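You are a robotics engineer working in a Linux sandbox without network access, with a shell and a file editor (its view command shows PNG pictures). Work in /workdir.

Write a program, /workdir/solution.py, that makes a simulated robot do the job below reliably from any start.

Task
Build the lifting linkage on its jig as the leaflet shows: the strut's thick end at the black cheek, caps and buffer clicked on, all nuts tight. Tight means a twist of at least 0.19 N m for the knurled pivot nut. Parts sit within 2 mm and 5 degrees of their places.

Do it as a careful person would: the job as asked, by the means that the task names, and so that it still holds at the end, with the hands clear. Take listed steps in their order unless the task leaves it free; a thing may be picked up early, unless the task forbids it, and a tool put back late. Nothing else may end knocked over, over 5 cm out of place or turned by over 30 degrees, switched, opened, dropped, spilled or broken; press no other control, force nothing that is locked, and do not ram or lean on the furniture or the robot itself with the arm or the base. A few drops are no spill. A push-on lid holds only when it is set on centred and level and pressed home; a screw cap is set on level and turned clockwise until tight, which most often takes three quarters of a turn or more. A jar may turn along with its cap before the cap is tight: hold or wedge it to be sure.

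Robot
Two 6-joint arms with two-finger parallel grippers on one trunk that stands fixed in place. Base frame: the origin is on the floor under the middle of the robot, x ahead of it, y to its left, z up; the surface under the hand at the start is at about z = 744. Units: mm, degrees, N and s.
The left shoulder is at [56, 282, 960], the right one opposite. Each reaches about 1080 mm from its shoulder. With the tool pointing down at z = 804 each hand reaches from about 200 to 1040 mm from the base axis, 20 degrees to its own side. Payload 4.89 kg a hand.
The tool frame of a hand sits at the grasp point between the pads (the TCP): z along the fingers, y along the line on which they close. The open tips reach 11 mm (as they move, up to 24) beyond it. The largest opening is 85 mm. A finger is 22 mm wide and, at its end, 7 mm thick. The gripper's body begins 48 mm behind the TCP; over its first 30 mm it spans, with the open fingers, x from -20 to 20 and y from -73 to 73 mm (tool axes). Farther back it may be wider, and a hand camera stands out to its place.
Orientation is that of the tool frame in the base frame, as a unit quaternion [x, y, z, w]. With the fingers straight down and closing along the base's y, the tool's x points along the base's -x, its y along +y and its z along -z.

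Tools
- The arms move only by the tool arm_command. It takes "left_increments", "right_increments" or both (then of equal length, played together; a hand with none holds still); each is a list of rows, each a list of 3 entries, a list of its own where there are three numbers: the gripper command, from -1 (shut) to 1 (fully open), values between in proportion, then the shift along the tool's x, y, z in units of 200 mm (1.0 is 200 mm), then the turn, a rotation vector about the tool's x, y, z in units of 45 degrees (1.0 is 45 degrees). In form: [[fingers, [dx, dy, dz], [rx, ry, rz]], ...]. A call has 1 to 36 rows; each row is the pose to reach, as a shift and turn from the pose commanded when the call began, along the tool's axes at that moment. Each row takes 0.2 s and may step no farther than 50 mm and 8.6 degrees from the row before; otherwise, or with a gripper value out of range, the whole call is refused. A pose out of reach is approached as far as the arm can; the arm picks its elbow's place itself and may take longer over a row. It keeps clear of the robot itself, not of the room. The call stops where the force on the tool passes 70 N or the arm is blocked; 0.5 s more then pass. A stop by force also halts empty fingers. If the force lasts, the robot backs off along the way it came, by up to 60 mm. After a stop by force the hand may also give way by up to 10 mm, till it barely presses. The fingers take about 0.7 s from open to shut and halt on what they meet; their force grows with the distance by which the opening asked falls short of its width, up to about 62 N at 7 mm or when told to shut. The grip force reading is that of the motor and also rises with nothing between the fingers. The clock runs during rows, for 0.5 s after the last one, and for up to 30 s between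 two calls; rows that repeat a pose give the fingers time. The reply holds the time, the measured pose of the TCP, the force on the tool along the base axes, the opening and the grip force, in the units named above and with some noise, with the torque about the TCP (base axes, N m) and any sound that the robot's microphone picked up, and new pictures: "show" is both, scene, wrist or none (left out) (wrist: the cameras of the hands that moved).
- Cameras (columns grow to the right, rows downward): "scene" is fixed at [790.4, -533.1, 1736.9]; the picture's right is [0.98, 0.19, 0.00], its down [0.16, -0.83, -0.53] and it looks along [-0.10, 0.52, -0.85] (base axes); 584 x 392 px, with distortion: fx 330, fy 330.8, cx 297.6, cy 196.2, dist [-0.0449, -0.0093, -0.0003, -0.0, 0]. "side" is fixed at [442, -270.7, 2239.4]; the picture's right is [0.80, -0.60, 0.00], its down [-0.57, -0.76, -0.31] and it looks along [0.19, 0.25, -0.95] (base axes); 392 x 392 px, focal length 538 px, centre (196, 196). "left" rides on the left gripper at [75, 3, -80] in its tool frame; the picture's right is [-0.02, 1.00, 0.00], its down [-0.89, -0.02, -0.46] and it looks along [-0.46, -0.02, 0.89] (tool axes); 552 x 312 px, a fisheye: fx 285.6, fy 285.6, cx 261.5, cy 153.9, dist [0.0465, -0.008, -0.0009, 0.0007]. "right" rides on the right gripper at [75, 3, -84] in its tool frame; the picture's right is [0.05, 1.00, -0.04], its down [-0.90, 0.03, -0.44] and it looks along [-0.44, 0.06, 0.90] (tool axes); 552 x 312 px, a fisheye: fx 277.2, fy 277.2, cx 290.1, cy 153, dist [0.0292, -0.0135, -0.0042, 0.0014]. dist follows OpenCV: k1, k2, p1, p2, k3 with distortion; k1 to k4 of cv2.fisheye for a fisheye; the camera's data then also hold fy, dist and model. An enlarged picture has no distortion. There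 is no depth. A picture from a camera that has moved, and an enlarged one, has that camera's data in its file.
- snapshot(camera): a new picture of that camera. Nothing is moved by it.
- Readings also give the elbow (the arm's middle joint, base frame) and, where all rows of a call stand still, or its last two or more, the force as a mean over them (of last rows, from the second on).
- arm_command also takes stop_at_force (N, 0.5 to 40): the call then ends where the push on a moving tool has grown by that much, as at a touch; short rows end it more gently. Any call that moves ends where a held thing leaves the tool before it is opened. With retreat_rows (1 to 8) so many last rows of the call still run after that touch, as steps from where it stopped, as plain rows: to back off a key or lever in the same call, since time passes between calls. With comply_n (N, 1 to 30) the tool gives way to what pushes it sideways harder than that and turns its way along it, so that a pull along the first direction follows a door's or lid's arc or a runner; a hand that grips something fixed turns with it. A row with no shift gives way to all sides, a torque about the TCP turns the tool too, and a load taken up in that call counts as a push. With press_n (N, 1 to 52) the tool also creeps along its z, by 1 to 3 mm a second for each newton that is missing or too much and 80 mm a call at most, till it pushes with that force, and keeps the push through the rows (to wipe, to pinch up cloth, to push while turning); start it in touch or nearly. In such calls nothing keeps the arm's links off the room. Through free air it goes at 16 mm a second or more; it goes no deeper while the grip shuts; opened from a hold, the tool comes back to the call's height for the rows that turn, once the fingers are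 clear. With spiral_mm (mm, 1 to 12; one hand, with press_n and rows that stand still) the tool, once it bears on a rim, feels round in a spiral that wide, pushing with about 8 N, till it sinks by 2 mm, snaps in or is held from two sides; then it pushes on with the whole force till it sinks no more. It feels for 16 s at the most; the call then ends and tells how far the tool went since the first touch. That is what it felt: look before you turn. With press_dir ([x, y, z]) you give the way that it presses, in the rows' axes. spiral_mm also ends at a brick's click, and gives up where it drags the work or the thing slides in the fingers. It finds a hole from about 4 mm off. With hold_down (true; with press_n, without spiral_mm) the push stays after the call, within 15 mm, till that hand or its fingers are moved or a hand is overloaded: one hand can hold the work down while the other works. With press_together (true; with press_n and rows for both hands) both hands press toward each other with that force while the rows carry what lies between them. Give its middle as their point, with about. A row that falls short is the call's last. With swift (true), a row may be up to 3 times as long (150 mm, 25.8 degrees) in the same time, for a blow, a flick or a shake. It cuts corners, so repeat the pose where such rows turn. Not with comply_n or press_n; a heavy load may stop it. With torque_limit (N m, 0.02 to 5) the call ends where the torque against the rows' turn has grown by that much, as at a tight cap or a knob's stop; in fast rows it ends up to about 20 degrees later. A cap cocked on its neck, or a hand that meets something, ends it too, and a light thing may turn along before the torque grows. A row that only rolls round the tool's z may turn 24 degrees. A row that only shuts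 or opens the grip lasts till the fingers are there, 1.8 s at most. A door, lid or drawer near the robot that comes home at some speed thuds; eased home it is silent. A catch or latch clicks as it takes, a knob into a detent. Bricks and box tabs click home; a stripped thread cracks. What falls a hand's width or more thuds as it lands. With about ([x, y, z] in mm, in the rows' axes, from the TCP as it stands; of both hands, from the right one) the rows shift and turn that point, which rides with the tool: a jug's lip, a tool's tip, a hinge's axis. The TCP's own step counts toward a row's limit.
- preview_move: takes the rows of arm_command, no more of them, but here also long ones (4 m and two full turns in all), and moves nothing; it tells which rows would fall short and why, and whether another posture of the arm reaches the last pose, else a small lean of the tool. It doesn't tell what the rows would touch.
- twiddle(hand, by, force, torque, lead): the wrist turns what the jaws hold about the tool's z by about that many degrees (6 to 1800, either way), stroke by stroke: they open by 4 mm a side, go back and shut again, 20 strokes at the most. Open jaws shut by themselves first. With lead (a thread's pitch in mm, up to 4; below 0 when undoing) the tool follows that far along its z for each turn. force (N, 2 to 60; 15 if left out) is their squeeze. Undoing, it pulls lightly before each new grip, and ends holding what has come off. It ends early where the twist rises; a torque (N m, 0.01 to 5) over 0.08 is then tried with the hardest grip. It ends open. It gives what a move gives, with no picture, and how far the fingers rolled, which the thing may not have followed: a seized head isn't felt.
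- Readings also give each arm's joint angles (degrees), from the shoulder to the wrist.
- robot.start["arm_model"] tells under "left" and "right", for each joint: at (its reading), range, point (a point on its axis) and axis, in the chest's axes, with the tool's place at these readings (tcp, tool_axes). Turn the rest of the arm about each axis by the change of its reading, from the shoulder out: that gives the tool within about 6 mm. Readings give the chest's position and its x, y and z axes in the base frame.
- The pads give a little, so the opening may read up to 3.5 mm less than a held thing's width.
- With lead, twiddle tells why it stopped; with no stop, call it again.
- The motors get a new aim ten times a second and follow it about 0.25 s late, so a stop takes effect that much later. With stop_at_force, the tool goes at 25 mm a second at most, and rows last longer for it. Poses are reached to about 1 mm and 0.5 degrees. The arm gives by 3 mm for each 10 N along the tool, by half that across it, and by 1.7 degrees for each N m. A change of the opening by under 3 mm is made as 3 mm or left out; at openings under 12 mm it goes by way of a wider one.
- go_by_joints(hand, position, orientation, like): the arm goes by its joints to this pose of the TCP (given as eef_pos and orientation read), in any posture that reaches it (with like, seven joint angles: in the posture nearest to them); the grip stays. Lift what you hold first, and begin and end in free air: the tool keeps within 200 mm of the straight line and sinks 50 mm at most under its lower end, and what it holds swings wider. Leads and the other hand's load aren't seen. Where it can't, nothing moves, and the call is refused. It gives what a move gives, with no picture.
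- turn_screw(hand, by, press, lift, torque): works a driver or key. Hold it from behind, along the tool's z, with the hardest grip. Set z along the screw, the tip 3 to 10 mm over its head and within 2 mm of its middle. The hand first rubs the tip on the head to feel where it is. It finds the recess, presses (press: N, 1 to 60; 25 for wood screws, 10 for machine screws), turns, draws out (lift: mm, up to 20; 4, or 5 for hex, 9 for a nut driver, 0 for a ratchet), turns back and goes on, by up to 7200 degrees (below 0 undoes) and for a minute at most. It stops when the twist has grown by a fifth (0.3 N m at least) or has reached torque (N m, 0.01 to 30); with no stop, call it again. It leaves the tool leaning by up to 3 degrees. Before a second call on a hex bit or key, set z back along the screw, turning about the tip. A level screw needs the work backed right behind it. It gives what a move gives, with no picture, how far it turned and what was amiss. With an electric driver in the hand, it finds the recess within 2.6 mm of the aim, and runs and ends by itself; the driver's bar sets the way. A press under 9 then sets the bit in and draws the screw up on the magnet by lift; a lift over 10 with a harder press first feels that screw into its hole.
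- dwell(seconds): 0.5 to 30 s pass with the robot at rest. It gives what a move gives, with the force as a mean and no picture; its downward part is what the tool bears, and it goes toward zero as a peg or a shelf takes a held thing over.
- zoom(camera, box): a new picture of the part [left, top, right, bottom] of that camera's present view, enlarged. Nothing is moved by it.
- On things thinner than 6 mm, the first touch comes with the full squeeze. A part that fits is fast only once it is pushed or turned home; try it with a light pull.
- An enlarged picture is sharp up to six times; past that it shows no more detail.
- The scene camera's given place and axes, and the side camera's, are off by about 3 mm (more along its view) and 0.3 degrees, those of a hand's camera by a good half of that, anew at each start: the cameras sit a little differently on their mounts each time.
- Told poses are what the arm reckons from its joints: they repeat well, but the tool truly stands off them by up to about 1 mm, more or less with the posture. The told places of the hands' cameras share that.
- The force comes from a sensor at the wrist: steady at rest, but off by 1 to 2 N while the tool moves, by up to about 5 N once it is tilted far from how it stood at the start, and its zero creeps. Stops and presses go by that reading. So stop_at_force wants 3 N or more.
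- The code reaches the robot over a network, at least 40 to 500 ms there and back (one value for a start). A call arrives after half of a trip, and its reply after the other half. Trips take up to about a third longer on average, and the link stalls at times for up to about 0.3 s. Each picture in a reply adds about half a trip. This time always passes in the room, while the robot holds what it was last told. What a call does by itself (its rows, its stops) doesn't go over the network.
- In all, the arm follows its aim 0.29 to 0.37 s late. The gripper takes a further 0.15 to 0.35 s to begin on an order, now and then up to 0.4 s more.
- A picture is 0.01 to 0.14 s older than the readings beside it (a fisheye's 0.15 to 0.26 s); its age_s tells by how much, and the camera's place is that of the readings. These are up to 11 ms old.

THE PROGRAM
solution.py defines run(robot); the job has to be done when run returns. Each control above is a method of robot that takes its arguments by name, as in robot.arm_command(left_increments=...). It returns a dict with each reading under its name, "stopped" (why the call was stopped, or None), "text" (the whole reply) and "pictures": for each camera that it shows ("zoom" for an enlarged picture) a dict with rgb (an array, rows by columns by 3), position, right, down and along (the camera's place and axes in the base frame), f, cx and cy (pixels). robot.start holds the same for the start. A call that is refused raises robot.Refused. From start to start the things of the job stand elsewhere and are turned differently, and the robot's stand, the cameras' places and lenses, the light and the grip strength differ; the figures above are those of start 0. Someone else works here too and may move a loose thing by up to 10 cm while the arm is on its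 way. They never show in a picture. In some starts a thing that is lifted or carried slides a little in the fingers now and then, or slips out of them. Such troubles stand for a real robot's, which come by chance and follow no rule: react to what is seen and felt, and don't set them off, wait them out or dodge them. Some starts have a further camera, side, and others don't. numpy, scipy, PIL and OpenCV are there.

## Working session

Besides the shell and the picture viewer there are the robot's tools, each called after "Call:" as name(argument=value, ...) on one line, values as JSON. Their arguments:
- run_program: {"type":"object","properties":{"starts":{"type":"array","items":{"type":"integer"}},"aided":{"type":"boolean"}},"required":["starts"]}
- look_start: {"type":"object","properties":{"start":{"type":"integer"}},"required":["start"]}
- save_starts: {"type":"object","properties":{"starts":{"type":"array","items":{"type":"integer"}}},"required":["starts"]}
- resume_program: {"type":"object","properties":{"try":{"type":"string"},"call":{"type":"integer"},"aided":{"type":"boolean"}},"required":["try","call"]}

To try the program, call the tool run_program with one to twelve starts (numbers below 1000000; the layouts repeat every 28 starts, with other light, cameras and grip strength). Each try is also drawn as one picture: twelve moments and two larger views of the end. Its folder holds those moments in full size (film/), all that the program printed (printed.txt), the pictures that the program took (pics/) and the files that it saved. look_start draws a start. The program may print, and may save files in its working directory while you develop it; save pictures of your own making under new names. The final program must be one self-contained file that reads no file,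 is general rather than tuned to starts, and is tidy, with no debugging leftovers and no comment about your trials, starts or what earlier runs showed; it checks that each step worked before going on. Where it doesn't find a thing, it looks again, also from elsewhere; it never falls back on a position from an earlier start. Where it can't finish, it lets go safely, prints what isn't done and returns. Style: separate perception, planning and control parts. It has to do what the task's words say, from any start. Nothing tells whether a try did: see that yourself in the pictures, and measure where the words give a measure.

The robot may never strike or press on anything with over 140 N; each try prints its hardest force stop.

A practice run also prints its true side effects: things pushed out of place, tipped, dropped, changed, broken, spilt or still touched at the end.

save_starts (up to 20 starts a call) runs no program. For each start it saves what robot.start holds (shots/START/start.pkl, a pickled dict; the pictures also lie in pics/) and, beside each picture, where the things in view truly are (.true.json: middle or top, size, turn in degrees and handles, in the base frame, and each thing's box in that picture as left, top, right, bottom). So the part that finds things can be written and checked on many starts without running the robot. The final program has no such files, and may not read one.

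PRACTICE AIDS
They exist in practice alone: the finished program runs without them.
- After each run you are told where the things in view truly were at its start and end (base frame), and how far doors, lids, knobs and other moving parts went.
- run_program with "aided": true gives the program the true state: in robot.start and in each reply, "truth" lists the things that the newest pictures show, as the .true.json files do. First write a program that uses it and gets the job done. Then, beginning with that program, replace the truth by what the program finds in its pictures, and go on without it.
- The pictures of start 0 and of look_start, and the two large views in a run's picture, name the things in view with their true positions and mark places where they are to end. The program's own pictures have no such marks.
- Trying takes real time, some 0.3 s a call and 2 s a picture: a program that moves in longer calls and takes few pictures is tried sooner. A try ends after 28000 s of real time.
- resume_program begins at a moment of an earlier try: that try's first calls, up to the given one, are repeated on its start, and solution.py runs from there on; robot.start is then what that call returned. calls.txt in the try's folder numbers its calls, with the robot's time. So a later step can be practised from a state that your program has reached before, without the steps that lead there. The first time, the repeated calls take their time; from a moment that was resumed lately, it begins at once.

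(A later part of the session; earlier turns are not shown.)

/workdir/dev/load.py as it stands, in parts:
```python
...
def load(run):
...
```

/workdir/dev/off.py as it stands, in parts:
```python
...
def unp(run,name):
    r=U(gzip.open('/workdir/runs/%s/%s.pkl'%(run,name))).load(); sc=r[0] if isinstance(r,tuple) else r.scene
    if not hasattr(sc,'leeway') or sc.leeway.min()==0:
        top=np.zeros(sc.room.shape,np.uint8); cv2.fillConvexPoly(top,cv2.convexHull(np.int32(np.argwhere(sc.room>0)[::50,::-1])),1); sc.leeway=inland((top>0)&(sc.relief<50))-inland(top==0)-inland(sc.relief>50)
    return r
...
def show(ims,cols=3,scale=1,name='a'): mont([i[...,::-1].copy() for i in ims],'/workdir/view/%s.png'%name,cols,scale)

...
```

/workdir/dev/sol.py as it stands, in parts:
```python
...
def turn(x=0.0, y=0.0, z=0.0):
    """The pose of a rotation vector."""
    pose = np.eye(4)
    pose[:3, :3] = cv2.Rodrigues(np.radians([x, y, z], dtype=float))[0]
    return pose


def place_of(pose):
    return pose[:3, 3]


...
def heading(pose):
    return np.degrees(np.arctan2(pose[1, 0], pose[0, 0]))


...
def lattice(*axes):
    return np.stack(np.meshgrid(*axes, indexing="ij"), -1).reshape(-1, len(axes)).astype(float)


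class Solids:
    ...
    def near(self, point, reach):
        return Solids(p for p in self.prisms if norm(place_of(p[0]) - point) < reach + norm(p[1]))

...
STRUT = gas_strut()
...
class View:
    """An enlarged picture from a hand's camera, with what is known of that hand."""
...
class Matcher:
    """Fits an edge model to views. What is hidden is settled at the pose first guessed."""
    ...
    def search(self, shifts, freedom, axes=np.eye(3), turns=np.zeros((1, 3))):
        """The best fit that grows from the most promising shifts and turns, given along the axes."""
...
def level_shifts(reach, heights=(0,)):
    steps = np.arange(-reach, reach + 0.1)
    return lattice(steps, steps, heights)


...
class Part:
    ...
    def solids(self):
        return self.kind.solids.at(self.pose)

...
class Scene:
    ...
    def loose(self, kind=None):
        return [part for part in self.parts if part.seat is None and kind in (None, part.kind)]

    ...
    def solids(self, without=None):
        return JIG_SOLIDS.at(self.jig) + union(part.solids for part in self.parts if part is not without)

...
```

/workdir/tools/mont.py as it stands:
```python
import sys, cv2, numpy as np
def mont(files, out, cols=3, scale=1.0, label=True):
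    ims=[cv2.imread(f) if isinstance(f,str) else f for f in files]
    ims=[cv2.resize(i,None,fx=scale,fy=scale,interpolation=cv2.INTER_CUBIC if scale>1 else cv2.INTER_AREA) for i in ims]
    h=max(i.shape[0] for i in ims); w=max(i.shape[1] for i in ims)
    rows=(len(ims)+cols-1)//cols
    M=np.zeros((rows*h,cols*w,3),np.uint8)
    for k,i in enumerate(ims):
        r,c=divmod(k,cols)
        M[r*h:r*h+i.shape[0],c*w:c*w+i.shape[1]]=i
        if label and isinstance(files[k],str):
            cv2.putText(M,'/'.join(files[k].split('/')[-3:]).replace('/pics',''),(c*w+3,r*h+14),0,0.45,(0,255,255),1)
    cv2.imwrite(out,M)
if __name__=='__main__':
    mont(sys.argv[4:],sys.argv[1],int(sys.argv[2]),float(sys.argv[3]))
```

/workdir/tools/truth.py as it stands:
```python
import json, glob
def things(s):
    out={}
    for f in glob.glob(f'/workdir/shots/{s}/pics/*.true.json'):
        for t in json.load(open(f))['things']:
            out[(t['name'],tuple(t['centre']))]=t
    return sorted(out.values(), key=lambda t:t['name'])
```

Call:
run_program(starts=[21,22])

```text
start 21: the program ran to its end; ended at 363 s after 159 calls; force stops 0; side effects: none; picture: runs/047_start21/film.png
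truly, at the start (base frame, mm): pinned column cheek middle [924.0, -415.0, 767.0], turned -39.0 degrees; outer column cheek middle [883.0, 249.0, 755.0], turned -80.0 degrees; flanged bush middle [658.0, -231.0, 752.0], turned -127.0 degrees; flanged bush middle [680.0, -166.0, 752.0], turned -96.0 degrees; pinned head cheek middle [971.0, 128.0, 767.0], turned -172.0 degrees; outer head cheek middle [798.0, -548.0, 755.0], turned -46.0 degrees; flanged bush middle [723.0, -399.0, 752.0], turned -59.0 degrees; flanged bush middle [575.0, -113.0, 752.0], turned 105.0 degrees; gas strut middle [584.0, -333.0, 754.0], turned -118.0 degrees; linkage bar middle [642.0, 111.0, 750.0], turned -110.0 degrees; linkage bar middle [735.0, 77.0, 750.0], turned -106.0 degrees; eye cap middle [709.0, -332.0, 744.0], turned -106.0 degrees; knurled pivot nut middle [669.0, 309.0, 745.0], turned -83.0 degrees; knurled pivot nut middle [777.0, 287.0, 745.0], turned -54.0 degrees; eye cap middle [676.0, -327.0, 744.0], turned -105.0 degrees; knurled pivot nut middle [681.0, -614.0, 745.0], turned 43.0 degrees
truly, at the end (base frame, mm): pinned column cheek middle [851.0, 20.0, 777.0], turned -101.0 degrees; outer column cheek middle [883.0, 249.0, 755.0], turned -80.0 degrees; flanged bush middle [658.0, -231.0, 752.0], turned -127.0 degrees; flanged bush middle [680.0, -166.0, 752.0], turned -96.0 degrees; pinned head cheek middle [800.0, -255.0, 777.0], turned -100.0 degrees; outer head cheek middle [798.0, -548.0, 755.0], turned -46.0 degrees; flanged bush middle [723.0, -399.0, 752.0], turned -59.0 degrees; flanged bush middle [575.0, -113.0, 752.0], turned 105.0 degrees; gas strut middle [625.0, -102.0, 748.0], turned -118.0 degrees; linkage bar middle [642.0, 111.0, 750.0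], turned -110.0 degrees; linkage bar middle [735.0, 77.0, 750.0], turned -106.0 degrees; eye cap middle [709.0, -332.0, 744.0], turned -106.0 degrees; knurled pivot nut middle [669.0, 309.0, 745.0], turned -83.0 degrees; knurled pivot nut middle [777.0, 287.0, 745.0], turned -54.0 degrees; eye cap middle [676.0, -327.0, 744.0], turned -105.0 degrees; knurled pivot nut middle [681.0, -614.0, 745.0], turned 43.0 degrees
Stopped: enough. Not done: gas strut on the studs, eye cap on the column stud, eye cap on the head stud, buffer on its peg, flanged bush on the rear column pin, flanged bush on the front column pin, flanged bush on the rear head pin, flanged bush on the front head pin, linkage bar on the rear bushes, linkage bar on the front bushes, outer column cheek on its pins, outer head cheek on its pins, knurled pivot nut on the rear column pin, knurled pivot nut on the front column pin, knurled pivot nut on the rear head pin, knurled pivot nut on the front head pin.

start 22: the program ran to its end; ended at 673 s after 348 calls; force stops 0; side effects: none; picture: runs/047_start22/film.png
truly, at the start (base frame, mm): pinned column cheek middle [715.0, -450.0, 769.0], turned -112.0 degrees; outer column cheek middle [632.0, -529.0, 756.0], turned 177.0 degrees; flanged bush middle [568.0, -284.0, 753.0], turned -68.0 degrees; flanged bush middle [510.0, -301.0, 753.0], turned 23.0 degrees; pinned head cheek middle [764.0, 70.0, 769.0], turned -92.0 degrees; outer head cheek middle [785.0, 157.0, 756.0], turned 82.0 degrees; flanged bush middle [520.0, -232.0, 753.0], turned 71.0 degrees; flanged bush middle [438.0, -503.0, 753.0], turned -60.0 degrees; gas strut middle [460.0, -278.0, 760.0], turned -105.0 degrees; linkage bar middle [549.0,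 84.0, 751.0], turned -114.0 degrees; linkage bar middle [649.0, 96.0, 751.0], turned -111.0 degrees; knurled pivot nut middle [568.0, 325.0, 746.0], turned 106.0 degrees; knurled pivot nut middle [766.0, 342.0, 746.0], turned -86.0 degrees; eye cap middle [580.0, -382.0, 745.0], turned -85.0 degrees; knurled pivot nut middle [522.0, -679.0, 746.0], turned 93.0 degrees; knurled pivot nut middle [498.0, -576.0, 746.0], turned 17.0 degrees
truly, at the end (base frame, mm): 
Setback with the pinned column cheek in its pocket: the right arm was stopped (stopped in row 17 (right hand): the held thing left the tool).
Setback with the pinned head cheek in its pocket: the right arm was stopped (stopped in row 30 (right hand): the held thing left the tool).
Setback with the gas strut on the studs: the right arm was stopped (stopped in row 6 (right hand): the held thing left the tool).
Setback with the gas strut on the studs: the right arm was stopped (stopped in row 5 (right hand): the held thing left the tool).
Setback with the eye cap on the head stud: no eye cap is found within reach.
Setback with the eye cap on the head stud: no eye cap is found within reach.
Stopped: enough. Not done: eye cap on the head stud, buffer on its peg, flanged bush on the rear column pin, flanged bush on the front column pin, flanged bush on the rear head pin, flanged bush on the front head pin, linkage bar on the rear bushes, linkage bar on the front bushes, outer column cheek on its pins, outer head cheek on its pins, knurled pivot nut on the rear column pin, knurled pivot nut on the front column pin, knurled pivot nut on the rear head pin, knurled pivot nut on the front head pin.
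```

```bash
cd /workdir && cp dev/solution_v046.py solution.py; awk '/^SEAT 2/,0' runs/047_start21/log.txt | cut -c1-200 | grep -v '^  #' | head -70; ls runs/047_start21/*.pkl; grep -n 'SEAT\|SUSP\|TROUB' runs/047_start22/log.txt | cut -c1-200;  ls runs/047_start22/*.pkl
```

```text
SEAT 2 gas strut on the studs call 102 cpu 50 {'snapshot': 2, 'arm_command': 128, 'zoom': 35} t= 234.8
TROUBLE Trouble ('there is no way to its seat',)
 LEG right gas strut last cost 2.6 w 19 [ 585. -334.  752.] [-0.  0. 62.] -> [ 825.2 -117.4  767.7] [ 0. -0. 84.]
   F27 locate sup 0.47 n 466 [ 0.23  1.1  -0.4 ] [-32.52 -60.72   0.4 ]
   F28 locate sup 0.46 n 345 [ 0.01  0.01 -0.21] [-0.  0.  0.]
 LEG right gas strut stop cost 62.8 w 19 [ 585. -333.  751.] [-5. -8. 62.] -> [ 624.9 -100.6  747.9] [ 5.  9. 62.]
   F29 locate sup 0.52 n 489 [-0.26  0.1   0.55] [-1.38 -0.19  0.2 ]
   F30 locate sup 0.54 n 431 [-0.05  0.01  0.08] [-0.  0.  0.]
   F31 locate sup 0.53 n 881 [-0.01 -0.05 -0.19] [-0.05 -0.25  0.04]
   F32 locate sup 0.55 n 387 [-0.02 -0.18  0.11] [0. 0. 0.]
   F33 locate sup 0.54 n 1165 [-0.01 -0.04  0.02] [-0.07 -0.11  0.01]
   F34 locate sup 0.58 n 278 [-0.04 -0.13  0.1 ] [-0.  0.  0.]
   F35 check_hold sup 0.56 n 253 [-0.07  0.51  0.  ] [0.03 0.06 0.07]
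   F36 check_hold sup 0.57 n 253 [ 0.24  0.54 -0.32] [-0.04  0.13  0.01]
   F37 check_hold sup 0.58 n 261 [-0.04  0.09 -0.  ] [-0.04  0.08 -0.07]
   F38 check_hold sup 0.60 n 261 [ 1.05  0.06 -1.17] [-0.08  0.44 -0.11]
   F39 check_hold sup 0.64 n 260 [-0.01 -0.   -0.  ] [-0.03 -0.01  0.06]
   F40 check_hold sup 0.64 n 260 [ 0.52 -0.04 -0.57] [-0.02  0.15  0.06]
 LEG right gas strut stop cost 44.2 w 19 [ 625. -101.  748.] [-5. -9. 62.] -> [ 624.9 -100.6  748. ] [ 5.  9. 62.]
   F41 locate sup 0.53 n 496 [ 0.3   0.13 -0.92] [ 0.56 -0.    0.12]
   F42 locate sup 0.53 n 387 [ 0.01 -0.04  0.05] [ 0. -0.  0.]
   F43 locate sup 0.53 n 802 [ 0.09  0.03 -0.43] [-0.05 -0.58  0.01]
   F44 locate sup 0.57 n 304 [-0.21 -0.33  0.46] [ 0. -0.  0.]
   F45 locate sup 0.54 n 1091 [ 0.07  0.08 -0.44] [ 0.04 -0.26  0.02]
   F46 locate sup 0.57 n 289 [-0.11  0.04 -0.06] [ 0. -0.  0.]
   F47 check_hold sup 0.57 n 275 [-0.42 -0.1  -0.  ] [ 0.03  0.15 -0.17]
   F48 check_hold sup 0.57 n 275 [-0.9  -0.08  0.42] [ 0.03  0.07 -0.17]
   F49 check_hold sup 0.60 n 276 [-0.12  0.05 -0.  ] [-0.02  0.07  0.06]
   F50 check_hold sup 0.60 n 276 [ 0.3   0.03 -0.48] [-0.01  0.22  0.06]
   F51 check_hold sup 0.64 n 276 [ 0.    0.02 -0.  ] [-0.06  0.03 -0.07]
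   F52 check_hold sup 0.65 n 276 [ 0.87 -0.05 -0.92] [-0.03  0.27 -0.08]
 LEG right gas strut stop cost 25.3 w 19 [ 625. -101.  748.] [-5. -9. 62.] -> [ 624.9 -100.6  747.8] [ 5.  9. 62.]
   F53 locate sup 0.57 n 495 [-0.83  0.26 -1.04] [-1.62 -4.2  -0.11]
   F54 locate sup 0.60 n 336 [-0.03  0.06 -0.07] [ 0. -0. -0.]
   F55 locate sup 0.57 n 797 [ 0.08 -0.01 -0.47] [-0.05 -0.55  0.  ]
   F56 locate sup 0.61 n 302 [-0.18 -0.41  0.35] [ 0. -0.  0.]
   F57 locate sup 0.58 n 1093 [ 0.02 -0.   -0.13] [-0.02 -0.2   0.01]
   F58 locate sup 0.59 n 293 [-0.08 -0.12  0.14] [ 0. -0.  0.]
   F59 check_hold sup 0.58 n 286 [-0.36  0.29 -0.  ] [-0.07  0.16  0.09]
   F60 check_hold sup 0.58 n 286 [-0.64  0.3   0.23] [-0.08  0.13  0.09]
   F61 check_hold sup 0.63 n 288 [-0.12  0.06 -0.  ] [-0.05  0.06  0.06]
   F62 check_hold sup 0.63 n 288 [ 0.49  0.   -0.68] [-0.05  0.25  0.04]
   F63 check_hold sup 0.66 n 287 [ 0.01 -0.01 -0.  ] [-0.09  0.09 -0.01]
   F64 check_hold sup 0.67 n 287 [ 0.26 -0.03 -0.28] [-0.08  0.18 -0.02]
END real 345 cpu 85 mem 493
runs/047_start21/adv062.pkl
runs/047_start21/adv082.pkl
runs/047_start21/adv102.pkl
runs/047_start21/adv106.pkl
runs/047_start21/adv124.pkl
runs/047_start21/adv141.pkl
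runs/047_start21/adv158.pkl
runs/047_start21/fits.pkl
runs/047_start21/pics.pkl
runs/047_start21/scene056.pkl
runs/047_start21/state00.pkl
runs/047_start21/state01.pkl
runs/047_start21/state02.pkl
35:   SUSPECTS 58 []
36:SEAT 0 pinned column cheek in its pocket call 58 cpu 42 {'snapshot': 2, 'arm_command': 55, 'zoom': 18} t= 118.9
37:TROUBLE Trouble ('there is no way to its seat',)
53:TROUBLE Trouble ('the right arm was stopped (stopped in row 17 (right hand): the held thing left the tool)',)
59:   SUSPECTS 76 [[598.0, -231.0, 748.0], [587.0, 50.0, 749.0], [624.0, -8.0, 757.0], [608.0, 35.0, 759.0]]
94:SEAT 1 pinned head cheek in its pocket call 103 cpu 52 {'snapshot': 2, 'arm_command': 115, 'zoom': 33} t= 215.8
95:TROUBLE Trouble ('there is no way to its seat',)
111:TROUBLE Trouble ('the right arm was stopped (stopped in row 30 (right hand): the held thing left the tool)',)
117:   SUSPECTS 121 [[681.0, -322.0, 749.0], [886.0, -119.0, 770.0], [881.0, -136.0, 771.0], [889.0, -152.0, 769.0]]
132:SEAT 2 gas strut on the studs call 137 cpu 60 {'snapshot': 2, 'arm_command': 161, 'zoom': 41} t= 286.1
133:TROUBLE Trouble ('there is no way to its seat',)
152:TROUBLE Trouble ('the right arm was stopped (stopped in row 6 (right hand): the held thing left the tool)',)
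158:   SUSPECTS 159 [[513.0, -276.0, 748.0], [504.0, -186.0, 777.0], [605.0, -133.0, 770.0], [524.0, -187.0, 759.0]]
163:   SUSPECTS 165 [[544.0, -239.0, 740.0], [520.0, -309.0, 740.0]]
168:   SUSPECTS 171 [[520.0, -309.0, 740.0]]
188:TROUBLE Trouble ('the right arm was stopped (stopped in row 5 (right hand): the held thing left the tool)',)
194:   SUSPECTS 198 [[513.0, -278.0, 749.0], [611.0, -217.0, 767.0], [600.0, -260.0, 766.0]]
199:   SUSPECTS 204 [[533.0, -334.0, 740.0]]
251:SEAT 3 eye cap on the column stud call 249 cpu 115 {'snapshot': 2, 'arm_command': 293, 'zoom': 77} t= 519.6
252:TROUBLE Trouble ('there is no way to its seat',)
267:   SUSPECTS 275 []
300:SEAT 4 eye cap on the head stud call 295 cpu 120 {'snapshot': 2, 'arm_command': 334, 'zoom': 91} t= 588.9
301:TROUBLE Trouble ('there is no way to its seat',)
316:   SUSPECTS 321 []
317:TROUBLE Trouble ('no eye cap is found within reach',)
332:   SUSPECTS 347 []
333:TROUBLE Trouble ('no eye cap is found within reach',)
runs/047_start22/adv058.pkl
runs/047_start22/adv082.pkl
runs/047_start22/adv103.pkl
runs/047_start22/adv127.pkl
runs/047_start22/adv137.pkl
runs/047_start22/adv177.pkl
runs/047_start22/adv210.pkl
runs/047_start22/adv249.pkl
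runs/047_start22/adv295.pkl
runs/047_start22/adv321.pkl
runs/047_start22/adv347.pkl
runs/047_start22/fits.pkl
runs/047_start22/pics.pkl
runs/047_start22/scene058.pkl
runs/047_start22/scene076.pkl
runs/047_start22/scene121.pkl
runs/047_start22/scene159.pkl
runs/047_start22/scene165.pkl
runs/047_start22/scene171.pkl
runs/047_start22/scene198.pkl
runs/047_start22/scene204.pkl
runs/047_start22/scene275.pkl
runs/047_start22/scene321.pkl
runs/047_start22/scene347.pkl
runs/047_start22/state00.pkl
runs/047_start22/state01.pkl
runs/047_start22/state02.pkl
runs/047_start22/state03.pkl
runs/047_start22/state04.pkl
```

```bash
cd /workdir && cat dev/src/30_perception.py dev/src/40_reach.py
```

```text
# ======================================================================================
# Perception
# ======================================================================================

def sample(image, pixels, outside=0):
    """Interpolated values at pixel places of shape (..., 2)."""
    flat = np.float32(pixels).reshape(-1, 2)
    padded = np.resize(flat, (len(flat) // 512 + 1, 512, 2))
    values = cv2.remap(image, padded, None, cv2.INTER_LINEAR, borderValue=outside)
    return values.reshape(-1, *image.shape[2:])[:len(flat)].reshape(pixels.shape[:-1] + image.shape[2:])


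def gradients(image):
    smooth = cv2.GaussianBlur(np.float32(image), (0, 0), 0.9)
    return cv2.Sobel(smooth, -1, 1, 0) / 8, cv2.Sobel(smooth, -1, 0, 1) / 8


def doubled(normals):
    """Unit vectors at twice the angle, so that opposite directions count alike."""
    x, y = normals[..., 0], normals[..., 1]
    return np.stack([x * x - y * y, 2 * x * y], -1)


def thin_edges(gx, gy, faint):
    """The ridges of a colour gradient as doubled directions, of a length from 0 (faint) to 1."""
    tensor = np.dstack([(gx * gx - gy * gy).mean(2), (2 * gx * gy).mean(2)])
    size, angle = cv2.cartToPolar(tensor[..., 0], tensor[..., 1])
    across = np.dstack([np.cos(angle / 2), np.sin(angle / 2)])
    here = np.float32(np.dstack(np.indices(size.shape)[::-1]))
    beside = [cv2.remap(size, here + s * across, None, cv2.INTER_LINEAR) for s in (-1, 1)]
    return np.float32(tensor * ((size >= np.maximum(*beside)) / (size + faint ** 2))[..., None])


def widened(edges, width):
    wide = cv2.GaussianBlur(edges, (0, 0), width) * np.float32(np.sqrt(2 * np.pi) * width)
    return wide / np.maximum(norm(wide, axis=2, keepdims=True), 1)


class View:
    """An enlarged picture from a hand's camera, with what is known of that hand."""

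    def __init__(self, picture, camera, opening):
        self.camera = camera
        self.rgb = picture["rgb"]
        self.focal = picture["f"]
        self.middle = np.array([picture["cx"], picture["cy"]]) - 0.5
        self.tool = camera.told_pose(picture) @ inv(camera.told_mount)
        self.fingers = finger_solids(opening).at(self.tool)

    @property
    def pose(self):
        return self.tool @ self.camera.mount

    @cached_property
    def gradients(self):
        return gradients(self.rgb)

    @cached_property
    def faint(self):
        """The gradient below which an edge is lost in the grain."""
        return max(2.0, 4 * float(np.median(np.sqrt((self.gradients[0][::4, ::4] ** 2).mean(2)))))

    @cached_property
    def edges(self):
        return thin_edges(*self.gradients, self.faint)

    @cached_property
    def uncovered(self):
        """1 where the picture shows the room and 0 where it shows the hand itself."""
        mask = np.ones(self.rgb.shape[:2], np.uint8)
        for pose, half, _ in self.fingers.prisms:
            corners = carry(pose, lattice(*[np.linspace(-h - 2, h + 2, 5) for h in half]))
            corners = corners[carry(inv(self.pose), corners)[:, 2] > 5]
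            cv2.fillConvexPoly(mask, cv2.convexHull(np.int32(self.project(corners))), 0)
        return np.float32(cv2.erode(mask, np.ones((7, 7)), borderValue=0))

    def project(self, points, pose=None):
        pose = self.pose if pose is None else pose
        local = (points - place_of(pose)) @ pose[:3, :3]
        return local[..., :2] / np.maximum(local[..., 2:], 1) * self.focal + self.middle

    def contains(self, points):
        pixels = self.project(points)
        return ((pixels > 4) & (pixels < np.array(self.rgb.shape[1::-1]) - 5)).all(-1)

    def colours(self, points):
        """The colours, as shares of white, at those of the points that the hand leaves in view."""
        pixels = self.project(points)
        return (sample(self.rgb, pixels) / self.camera.white)[sample(self.uncovered, pixels) > 0.9]

    def tinted(self, name):
        """1 where the picture has the hue of this colour, and else 0."""
        def tint(rgb):
            return (rgb - rgb.mean(-1, keepdims=True)) / (rgb.mean(-1, keepdims=True) + 0.04)

        seen, wanted = tint(cv2.blur(self.rgb, (3, 3)) / self.camera.white), tint(np.array(COLOURS[name][0]))
        along = seen @ wanted / norm(wanted)
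        return np.float32((along > 0.55 * norm(wanted)) & (along > 0.9 * norm(seen, axis=2)))

    def pixels_per_mm(self, point):
        return self.focal / carry(inv(self.pose), point)[2]

    def edge_points(self, edges):
        """Where these edge samples lie as seen from here; outlines depend on the viewpoint."""
        aside = np.cross(edges[:, 3:6], edges[:, :3] - place_of(self.pose))
        return edges[:, :3] + edges[:, 6:] * aside / norm(aside, axis=1, keepdims=True)

    def edge_normals(self, points, tangents):
        along = self.project(points + 0.1 * tangents) - self.project(points)
        return along[:, ::-1] * (-1, 1) / (norm(along, axis=1, keepdims=True) + 1e-12)

    def nearest_edges(self, pixels, normals, slack):
        """The way along each normal to the nearest clear edge, and a weight from 0 to 1 for it."""
        steps = np.arange(-int(2.5 * slack) - 2, int(2.5 * slack) + 3.0)
        path = pixels[:, None] + steps[:, None] * normals[:, None]
        gx, gy = (sample(image, path) for image in self.gradients)
        nx, ny = normals.T[..., None, None]
        strength = np.sqrt(((gx * nx + gy * ny) ** 2 - (gx * ny - gy * nx) ** 2).mean(2).clip(0))
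        before, here, after = strength[:, :-2], strength[:, 1:-1], strength[:, 2:]
        peak = (here >= before) & (here > after)
        ways = steps[1:-1] + peak * (before - after) / np.minimum(before - 2 * here + after, -1e-6) / 2
        weights = peak * here ** 2 / (here ** 2 + self.faint ** 2) * np.exp(-(ways / slack) ** 2 / 2)
        best = np.arange(len(ways)), weights.argmax(1)
        return ways[best], weights[best]


class HandCamera:
    """A hand's camera: where it sits on the tool, and how it renders white."""

    def __init__(self, picture, tool):
        self.lens = picture
        self.told_mount = inv(tool) @ self.told_pose(picture)
        self.mount = self.told_mount
        self.white = np.full(3, 230.0)

    @staticmethod
    def told_pose(picture):
        axes = np.column_stack([picture[name] for name in ("right", "down", "along")])
        return shift(*picture["position"]) @ turn(*turn_of(axes))

    def box_around(self, points):
        """The part of the fisheye's picture that holds these points of the tool frame."""
        local = carry(inv(self.mount), points)
        aside = norm(local[:, :2], axis=1, keepdims=True) + 1e-9
        angle = np.arctan2(aside, local[:, 2:])
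        bent = angle * (1 + self.lens["dist"][0] * angle ** 2)
        middle = np.array([self.lens["cx"], self.lens["cy"]])
        size = np.array(self.lens["rgb"].shape[1::-1])
        limits = np.maximum(middle - 190, 0), np.minimum(middle + 190, size)
        pixels = np.clip(middle + self.lens["f"] * bent * local[:, :2] / aside, *limits)
        half = np.clip(np.ptp(pixels, axis=0) / 2 + 12, 50, size / 2)
        centre = np.clip((pixels.min(0) + pixels.max(0)) / 2, half, size - half)
        return [int(value) for value in (*(centre - half), *(centre + half))]


@dataclass
class Fit:
    pose: np.ndarray
    support: float = 0.0            # share of the edges in view that the pictures bear out
    seen: int = 0                   # number of edge samples in view


def best_first(fits):
    return sorted(fits, key=lambda fit: -fit.support)


class Matcher:
    """Fits an edge model to views. What is hidden is settled at the pose first guessed."""

    def __init__(self, views, edges, guess, screens):
        self.guess = guess
        self.shown = []
        for view in views:
            points = view.edge_points(edges_at(guess, edges))
            clear = view.contains(points)
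            clear[clear] = ~(screens + view.fingers).hide(points[clear], place_of(view.pose))
            if clear.sum() >= 12:
                self.shown.append((view, edges[clear], view.pixels_per_mm(points[clear].mean(0))))

    def scan(self, shifts, turns=np.zeros((1, 3)), blur=0.7):
        """How well the model matches for each turn and each shift of the guess."""
        scores = np.zeros((len(turns), len(shifts)))
        for view, edges, scale in self.shown:
            wide = widened(view.edges, max(1.0, blur * scale))
            for score, turned in zip(scores, turns):
                some = edges_at(moved(self.guess, turned=turned), edges[::1 + len(edges) // 200])
                points = view.edge_points(some)
                wanted = doubled(view.edge_normals(points, some[:, 3:6]))
                score += (sample(wide, view.project(points + shifts[:, None])) * wanted).sum(2).clip(0).mean(1)
        return scores

    def refine(self, start, freedom, slacks=(1.2, 0.8, 0.5, 0.35, 0.25, 0.25), axes=np.eye(3)):
        """Draws the model on to the nearest edges, which are sought ever more narrowly.

        Freedom gives the spread that is expected along and about the three axes.
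        """
        def posed(change):
            return moved(start, axes @ change[:3], axes @ change[3:])

        if not self.shown:
            return Fit(start)
        change, firmness = np.zeros(6), 1 / np.maximum(freedom, 1e-4) ** 2
        for slack in slacks:
            matrix, pull, weights = np.diag(firmness), -firmness * change, []
            poses = [posed(change + step) for step in np.vstack([np.zeros(6), 0.01 * np.eye(6)])]
            for view, edges, scale in self.shown:
                edges = edges_at(poses[0], edges)
                points = view.edge_points(edges)
                normals = view.edge_normals(points, edges[:, 3:6])
                pixels = np.array([view.project(carry(p @ inv(poses[0]), points)) for p in poses])
                slopes = ((pixels[1:] - pixels[0]) * normals).sum(2) / 0.01
                spread = max(1.0, slack * scale)
                ways, weight = view.nearest_edges(pixels[0], normals, spread)
                matrix += (slopes * weight) @ slopes.T / (2 * spread) ** 2
                pull += (slopes * weight) @ ways / (2 * spread) ** 2
                weights.extend(weight)
            change = change + np.linalg.solve(matrix, pull)
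        return Fit(posed(change), float(np.mean(weights)), len(weights))

    def search(self, shifts, freedom, axes=np.eye(3), turns=np.zeros((1, 3))):
        """The best fit that grows from the most promising shifts and turns, given along the axes."""
        shifts, turns = shifts @ axes.T, turns @ axes.T
        scores, fits = self.scan(shifts, turns), []
        for _ in range(3):
            row, column = np.unravel_index(scores.argmax(), scores.shape)
            fits.append(self.refine(moved(self.guess, shifts[column], turns[row]), freedom, axes=axes))
            scores[row, norm(shifts - shifts[column], axis=1) < 1.5] = -1
        return max(fits, key=lambda fit: fit.support)


def identify(views, kind, guess, screens):
    """The best fit of a part that lies near this guess, whichever way it has fallen."""
    step, spin = (1.5, 0) if kind.is_round else (2.5, 4)

    def fitted(pose):
        for slacks in (step * np.array([1.2, 1, 0.8, 0.6, 0.5]), (0.7, 0.5, 0.35, 0.25, 0.25)):
            matcher = Matcher(views, kind.edges_in(pose), pose, screens + kind.solids.at(pose))
            fit = matcher.refine(pose, (4, 4, 4, 15, 15, spin), slacks, pose[:3, :3])
            pose = fit.pose
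        return fit

    def merit(fit):
        return fit.support * fit.seen / (fit.seen + 40)

    shifts, starts = step * level_shifts(4, range(-6, 7, 2)), []
    for tumble in kind.tumbles:
        pose = guess @ tumble
        matcher = Matcher(views, kind.edges_in(pose), pose, kind.solids.at(pose))
        scores = matcher.scan(shifts, blur=0.6 * step)[0]
        starts.append(Fit(moved(pose, shifts[scores.argmax()]), scores.max()))
    best = max((fitted(start.pose) for start in best_first(starts)[:8]), key=merit)
    for jolt in np.random.default_rng(0).normal(size=(10 if best.support > 0.3 else 0, 5)):
        wobble = turn(*jolt[3:] * 8 * np.minimum(1, 30 / np.ptp(kind.edges[:, 1::-1], axis=0)))
        best = max(best, fitted(best.pose @ shift(*kind.middle) @ wobble @ shift(*jolt[:3] - kind.middle)),
                   key=merit)
    return best


def colours_agree(views, kind, pose):
    for name, points in kind.colours:
        seen = np.vstack([view.colours(carry(pose, points)) for view in views])
        if not len(seen):
            return False
        colour, (wanted, least, most) = np.median(seen, axis=0), COLOURS[name]
        lit = np.multiply(wanted, np.clip(colour @ wanted / norm(wanted) ** 2, least, most))
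        if norm(colour - lit) > 0.04 + 0.07 * norm(lit) + 0.2 * np.ptp(lit):
            return False
    return True


def balance_white(camera, views, jig):
    """Takes the paper of the jig's labels as white."""
    labels = lattice(np.r_[-90:-33:2, 34:91:2], np.r_[-78:-65:2], [0])
    seen = np.vstack([view.colours(carry(jig, labels)) for view in views])
    camera.white = camera.white * np.percentile(seen, 75, axis=0)


def level_shifts(reach, heights=(0,)):
    steps = np.arange(-reach, reach + 0.1)
    return lattice(steps, steps, heights)


def calibrate(camera, views, jig, felt_height=None):
    """Corrects the camera's place on its hand from views of the jig; returns the jig's pose."""
    sightings = []
    for view in views:
        matcher = Matcher([view], JIG_MARKS, jig, JIG_GUIDES.at(jig))
        fit = matcher.search(level_shifts(10, (-4, 0, 4)), (5, 5, 5, 0.5, 0.5, 0.5))
        if fit.support > 0.45:
            marks = matcher.shown[0][1][::3, :3]
            sightings.append((view, marks, view.project(carry(fit.pose, marks)), matcher.shown[0][2]))
    if len(sightings) < 3:
        return None

    def unpack(x):
        return (camera.told_mount @ shift(*x[:3]) @ turn(*x[3:6]),
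                moved(jig, x[6:9], (0, 0, x[9])))

    def misses(x):
        mount, pose = unpack(x)
        errors = [((view.project(carry(pose, marks), view.tool @ mount) - pixels)
                   / (0.1 * scale * np.sqrt(len(marks)))).ravel()
                  for view, marks, pixels, scale in sightings]
        if felt_height is not None:
            errors.append([(pose[2, 3] - felt_height) / 0.1])
        return np.concatenate(errors + [x[:3] / 3, x[3:6] / 0.3])

    camera.mount, pose = unpack(least_squares(misses, np.zeros(10)).x)
    return pose
# ======================================================================================
# Planning
# ======================================================================================

def tool_pose(place, yaw=0.0, pitch=0.0):
    """Fingers down and the camera toward the robot; then turned upright, and about the closing axis."""
    return shift(*place) @ turn(z=yaw) @ POINTING_DOWN @ turn(y=pitch)


def lean_and_yaw(tool):
    """A tool's orientation as its lean from pointing down (x, y) and its turn about the upright."""
    lean = swing(-UP, tool[:3, 2])
    return np.r_[lean[:2], heading(turn(*-lean) @ tool @ POINTING_DOWN)]


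def backed_off(tool, distance):
    """The tool moved as nearly upward as it can be while a part stays between its pads."""
    way = UP - tool[2, 1] * tool[:3, 1]
    return moved(tool, distance * way / norm(way))


def hovering(tool):
    """The pose from which the hand has its first close look at what it is to take."""
    return raised(backed_off(tool, 22), 43)


def slides(lengths):
    """Level shifts of these lengths, all round."""
    return [carry(turn(z=angle), (length, 0, 0)) for length in lengths for angle in range(0, 360, 20)]


def between(start, end, share):
    """The tool pose at this share of a straight way that never winds the wrist round its back."""
    first, last = (np.r_[place_of(pose), lean_and_yaw(pose)] for pose in (start, end))
    x, y, z, *lean, yaw = first + share * (last - first)
    return moved(tool_pose((x, y, z), yaw), turned=(*lean, 0))


def path_through(poses, stride):
    """Tool poses along straight lines, at most so many mm and 8 degrees apart."""
    path = []
    for start, end in zip(poses, poses[1:]):
        *lean, yaw = lean_and_yaw(end) - lean_and_yaw(start)
        count = max(norm(place_of(end) - place_of(start)) / stride, (norm(lean) + abs(yaw)) / 8, 1)
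        path += [between(start, end, share) for share in np.linspace(0, 1, int(np.ceil(count)) + 1)[1:]]
    return path


class Reach:
    """What one arm can reach with its elbow up and its wrist unwound."""

    def __init__(self, start, side):
        model = start["arm_model"][side]
        chest = shift(*start["chest position"])
        chest[:3, :3] = np.transpose(start["chest axes"])
        self.base, shoulder, _, elbow, forearm_end, wrist, flange = carry(chest, model["point"])
        across = chest[:3, :3] @ model["axis"][1]
        down = chest[:3, :3] @ model["axis"][6]
        self.length = sum(norm(np.cross(link, across))
                          for link in (elbow - shoulder, forearm_end - elbow))
        self.offset = (wrist - self.base) @ across
        self.neck = norm(np.cross(flange - wrist, down))
        self.hand = abs((carry(chest, model["tcp"]) - wrist) @ down)

    def viewpoints(self, mount, point, distance, yaw, most_pitch=0):
        """Tool poses within reach whose camera looks at this point from so far, the most upright first."""
        tools = [tool_pose((0, 0, 0), yaw, pitch) for pitch in range(most_pitch, -40, -3)]
        tools = [moved(tool, point - carry(tool @ mount, (0, 0, distance))) for tool in tools]
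        return [tool for tool in tools if self.spare(tool) > 15]

    def drawn_in(self, tool):
        """This pose, brought as much nearer to the shoulder as it takes to reach it."""
        inward = (self.base - place_of(tool)) * (1, 1, 0)
        nearer = (moved(tool, distance * inward / norm(inward)) for distance in range(0, 150, 2))
        return next((pose for pose in nearer if self.spare(pose) > 1), tool)

    def spare(self, tool):
        """How much farther the arm could stretch at this pose; below zero if it is not to be had."""
        centre = place_of(tool) - self.hand * tool[:3, 2] - self.base
        distance = norm(centre[:2])
        if distance < 300:
            return -1.0
        bearing = np.arctan2(centre[1], centre[0]) - np.arcsin(self.offset / distance)
        forward = np.array([np.cos(bearing), np.sin(bearing), 0])
        neck = np.cross(tool[:3, 2], np.cross(UP, forward))
        yaw = lean_and_yaw(tool)[2]
        if abs(yaw) > 135 or abs(yaw - np.degrees(bearing)) > 155 or norm(neck) < 0.5:
            return -1.0
        wrist = centre - self.neck * neck / norm(neck)
        return self.length - np.hypot(wrist @ forward, wrist[2])
```

```bash
cd /workdir/dev && cat load.py && cat > t21.py <<'EOF'
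from off import *
job=unp('047_start21','adv124'); sc=job.scene
part=sc.loose(STRUT)[0]; cam=job.hands['right'].camera
files=sorted(glob.glob('/workdir/runs/046_start21/pics/*_zoom.json'),key=lambda f:int(f.split('/')[-1].split('_')[0]))
calls=[l.split() for l in open('/workdir/runs/046_start21/calls.txt')]
zc=[int(c[0]) for c in calls if c[-1]=='zoom']
print(len(files),len(zc))
def view(n,o=85):
    f=files[zc.index(n)][:-5]; pic=json.load(open(f+'.json')); pic['rgb']=cv2.imread(f+'.png')[...,::-1].copy(); return View(pic,cam,o)
def roll(p):
    l=inv(turn(z=heading(p)))@p; return np.degrees(np.arctan2(l[2,1],l[2,2]))
print(roll(part.pose))
ims=[]
for n in (131,148,151,168,171,189,192,209,212,229,232):
    vs=[view(n),view(n+1)]
    fit=Matcher(vs,STRUT.edges,part.pose,sc.solids().near(place_of(part.pose),200)).search(level_shifts(6),(3,3,2,10,1,2),turn(z=heading(part.pose))[:3,:3],lattice(STRUT.rolls,[0],[0]))
    print(n,place_of(fit.pose).round(1),round(roll(fit.pose)),round(fit.support,2))
    if n in (131,148,168,189,209,229): ims+= [v.rgb for v in vs]
show(ims,3,0.8)
EOF
python3 t21.py
```

```text
import sys,glob,pickle,json,time
sys.path[:0]=['/workdir/dev','/workdir/tools']
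from sol import *
from mont import mont
from truth import things
np.set_printoptions(suppress=True, precision=2, linewidth=200)
class Cam(HandCamera):
    def __init__(s,told): s.told_mount=s.mount=told; s.white=np.full(3,230.)
def load(run):
    if not run.startswith('/'): run='/workdir/runs/'+run
    P=pickle.load(open(run+'/pics.pkl','rb')); files=sorted(glob.glob(run+'/pics/*_zoom.json'),key=lambda f:int(f.split('/')[-1].split('_')[0]))
    J=[(json.load(open(f)),f) for f in files]
    cams={}; V=[]; k=0
    for p in P:
        pic=dict(p['picture'])
        for kk in range(k,len(J)):
            if np.allclose(J[kk][0]['position'],pic['position']) and np.allclose(J[kk][0]['along'],pic['along']): break
        else: V.append(None); continue
        k=kk+1
        pic['rgb']=cv2.imread(J[kk][1][:-4]+'png')[...,::-1].copy()
        c=cams.setdefault(p['cam'],Cam(p['told'])); c.mount=p['mount']
        v=View(pic,c,p['opening']); v.n=p['n']; v.file=J[kk][1][:-4]+'png'; V.append(v)
    return V,list(cams.values())
def save(name,rgb): cv2.imwrite('/workdir/view/'+name+'.png',np.uint8(np.clip(rgb,0,255))[...,::-1])
def draw(view,items,img=None,scale=1):
    img=cv2.resize(view.rgb,None,fx=scale,fy=scale,interpolation=cv2.INTER_CUBIC) if img is None else img
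    for edges,pose,col in items:
        for u,v in (view.project(view.edge_points(edges_at(pose,edges)))+.5)*scale-.5:
            if 0<=u<img.shape[1]-1 and 0<=v<img.shape[0]-1: img[int(round(v)),int(round(u))]=col
    return img
109 109
50.0
131 [ 629.4 -101.8  747.5] 85 0.44
148 [ 623.6 -100.   749.1] 82 0.32
151 [624.7 -97.2 746.9] 75 0.29
168 [630.9 -99.5 746. ] 82 0.45
171 [ 630.6 -101.1  748.2] 85 0.45
189 [ 630.7 -100.   747.1] 82 0.43
192 [ 630.5 -101.2  748.7] 85 0.45
209 [630.6 -99.7 748.1] 83 0.43
212 [630.9 -99.3 747.8] 84 0.45
229 [ 625.1 -101.4  749.1] 80 0.3
232 [ 625.4 -101.5  748.8] 82 0.31
```

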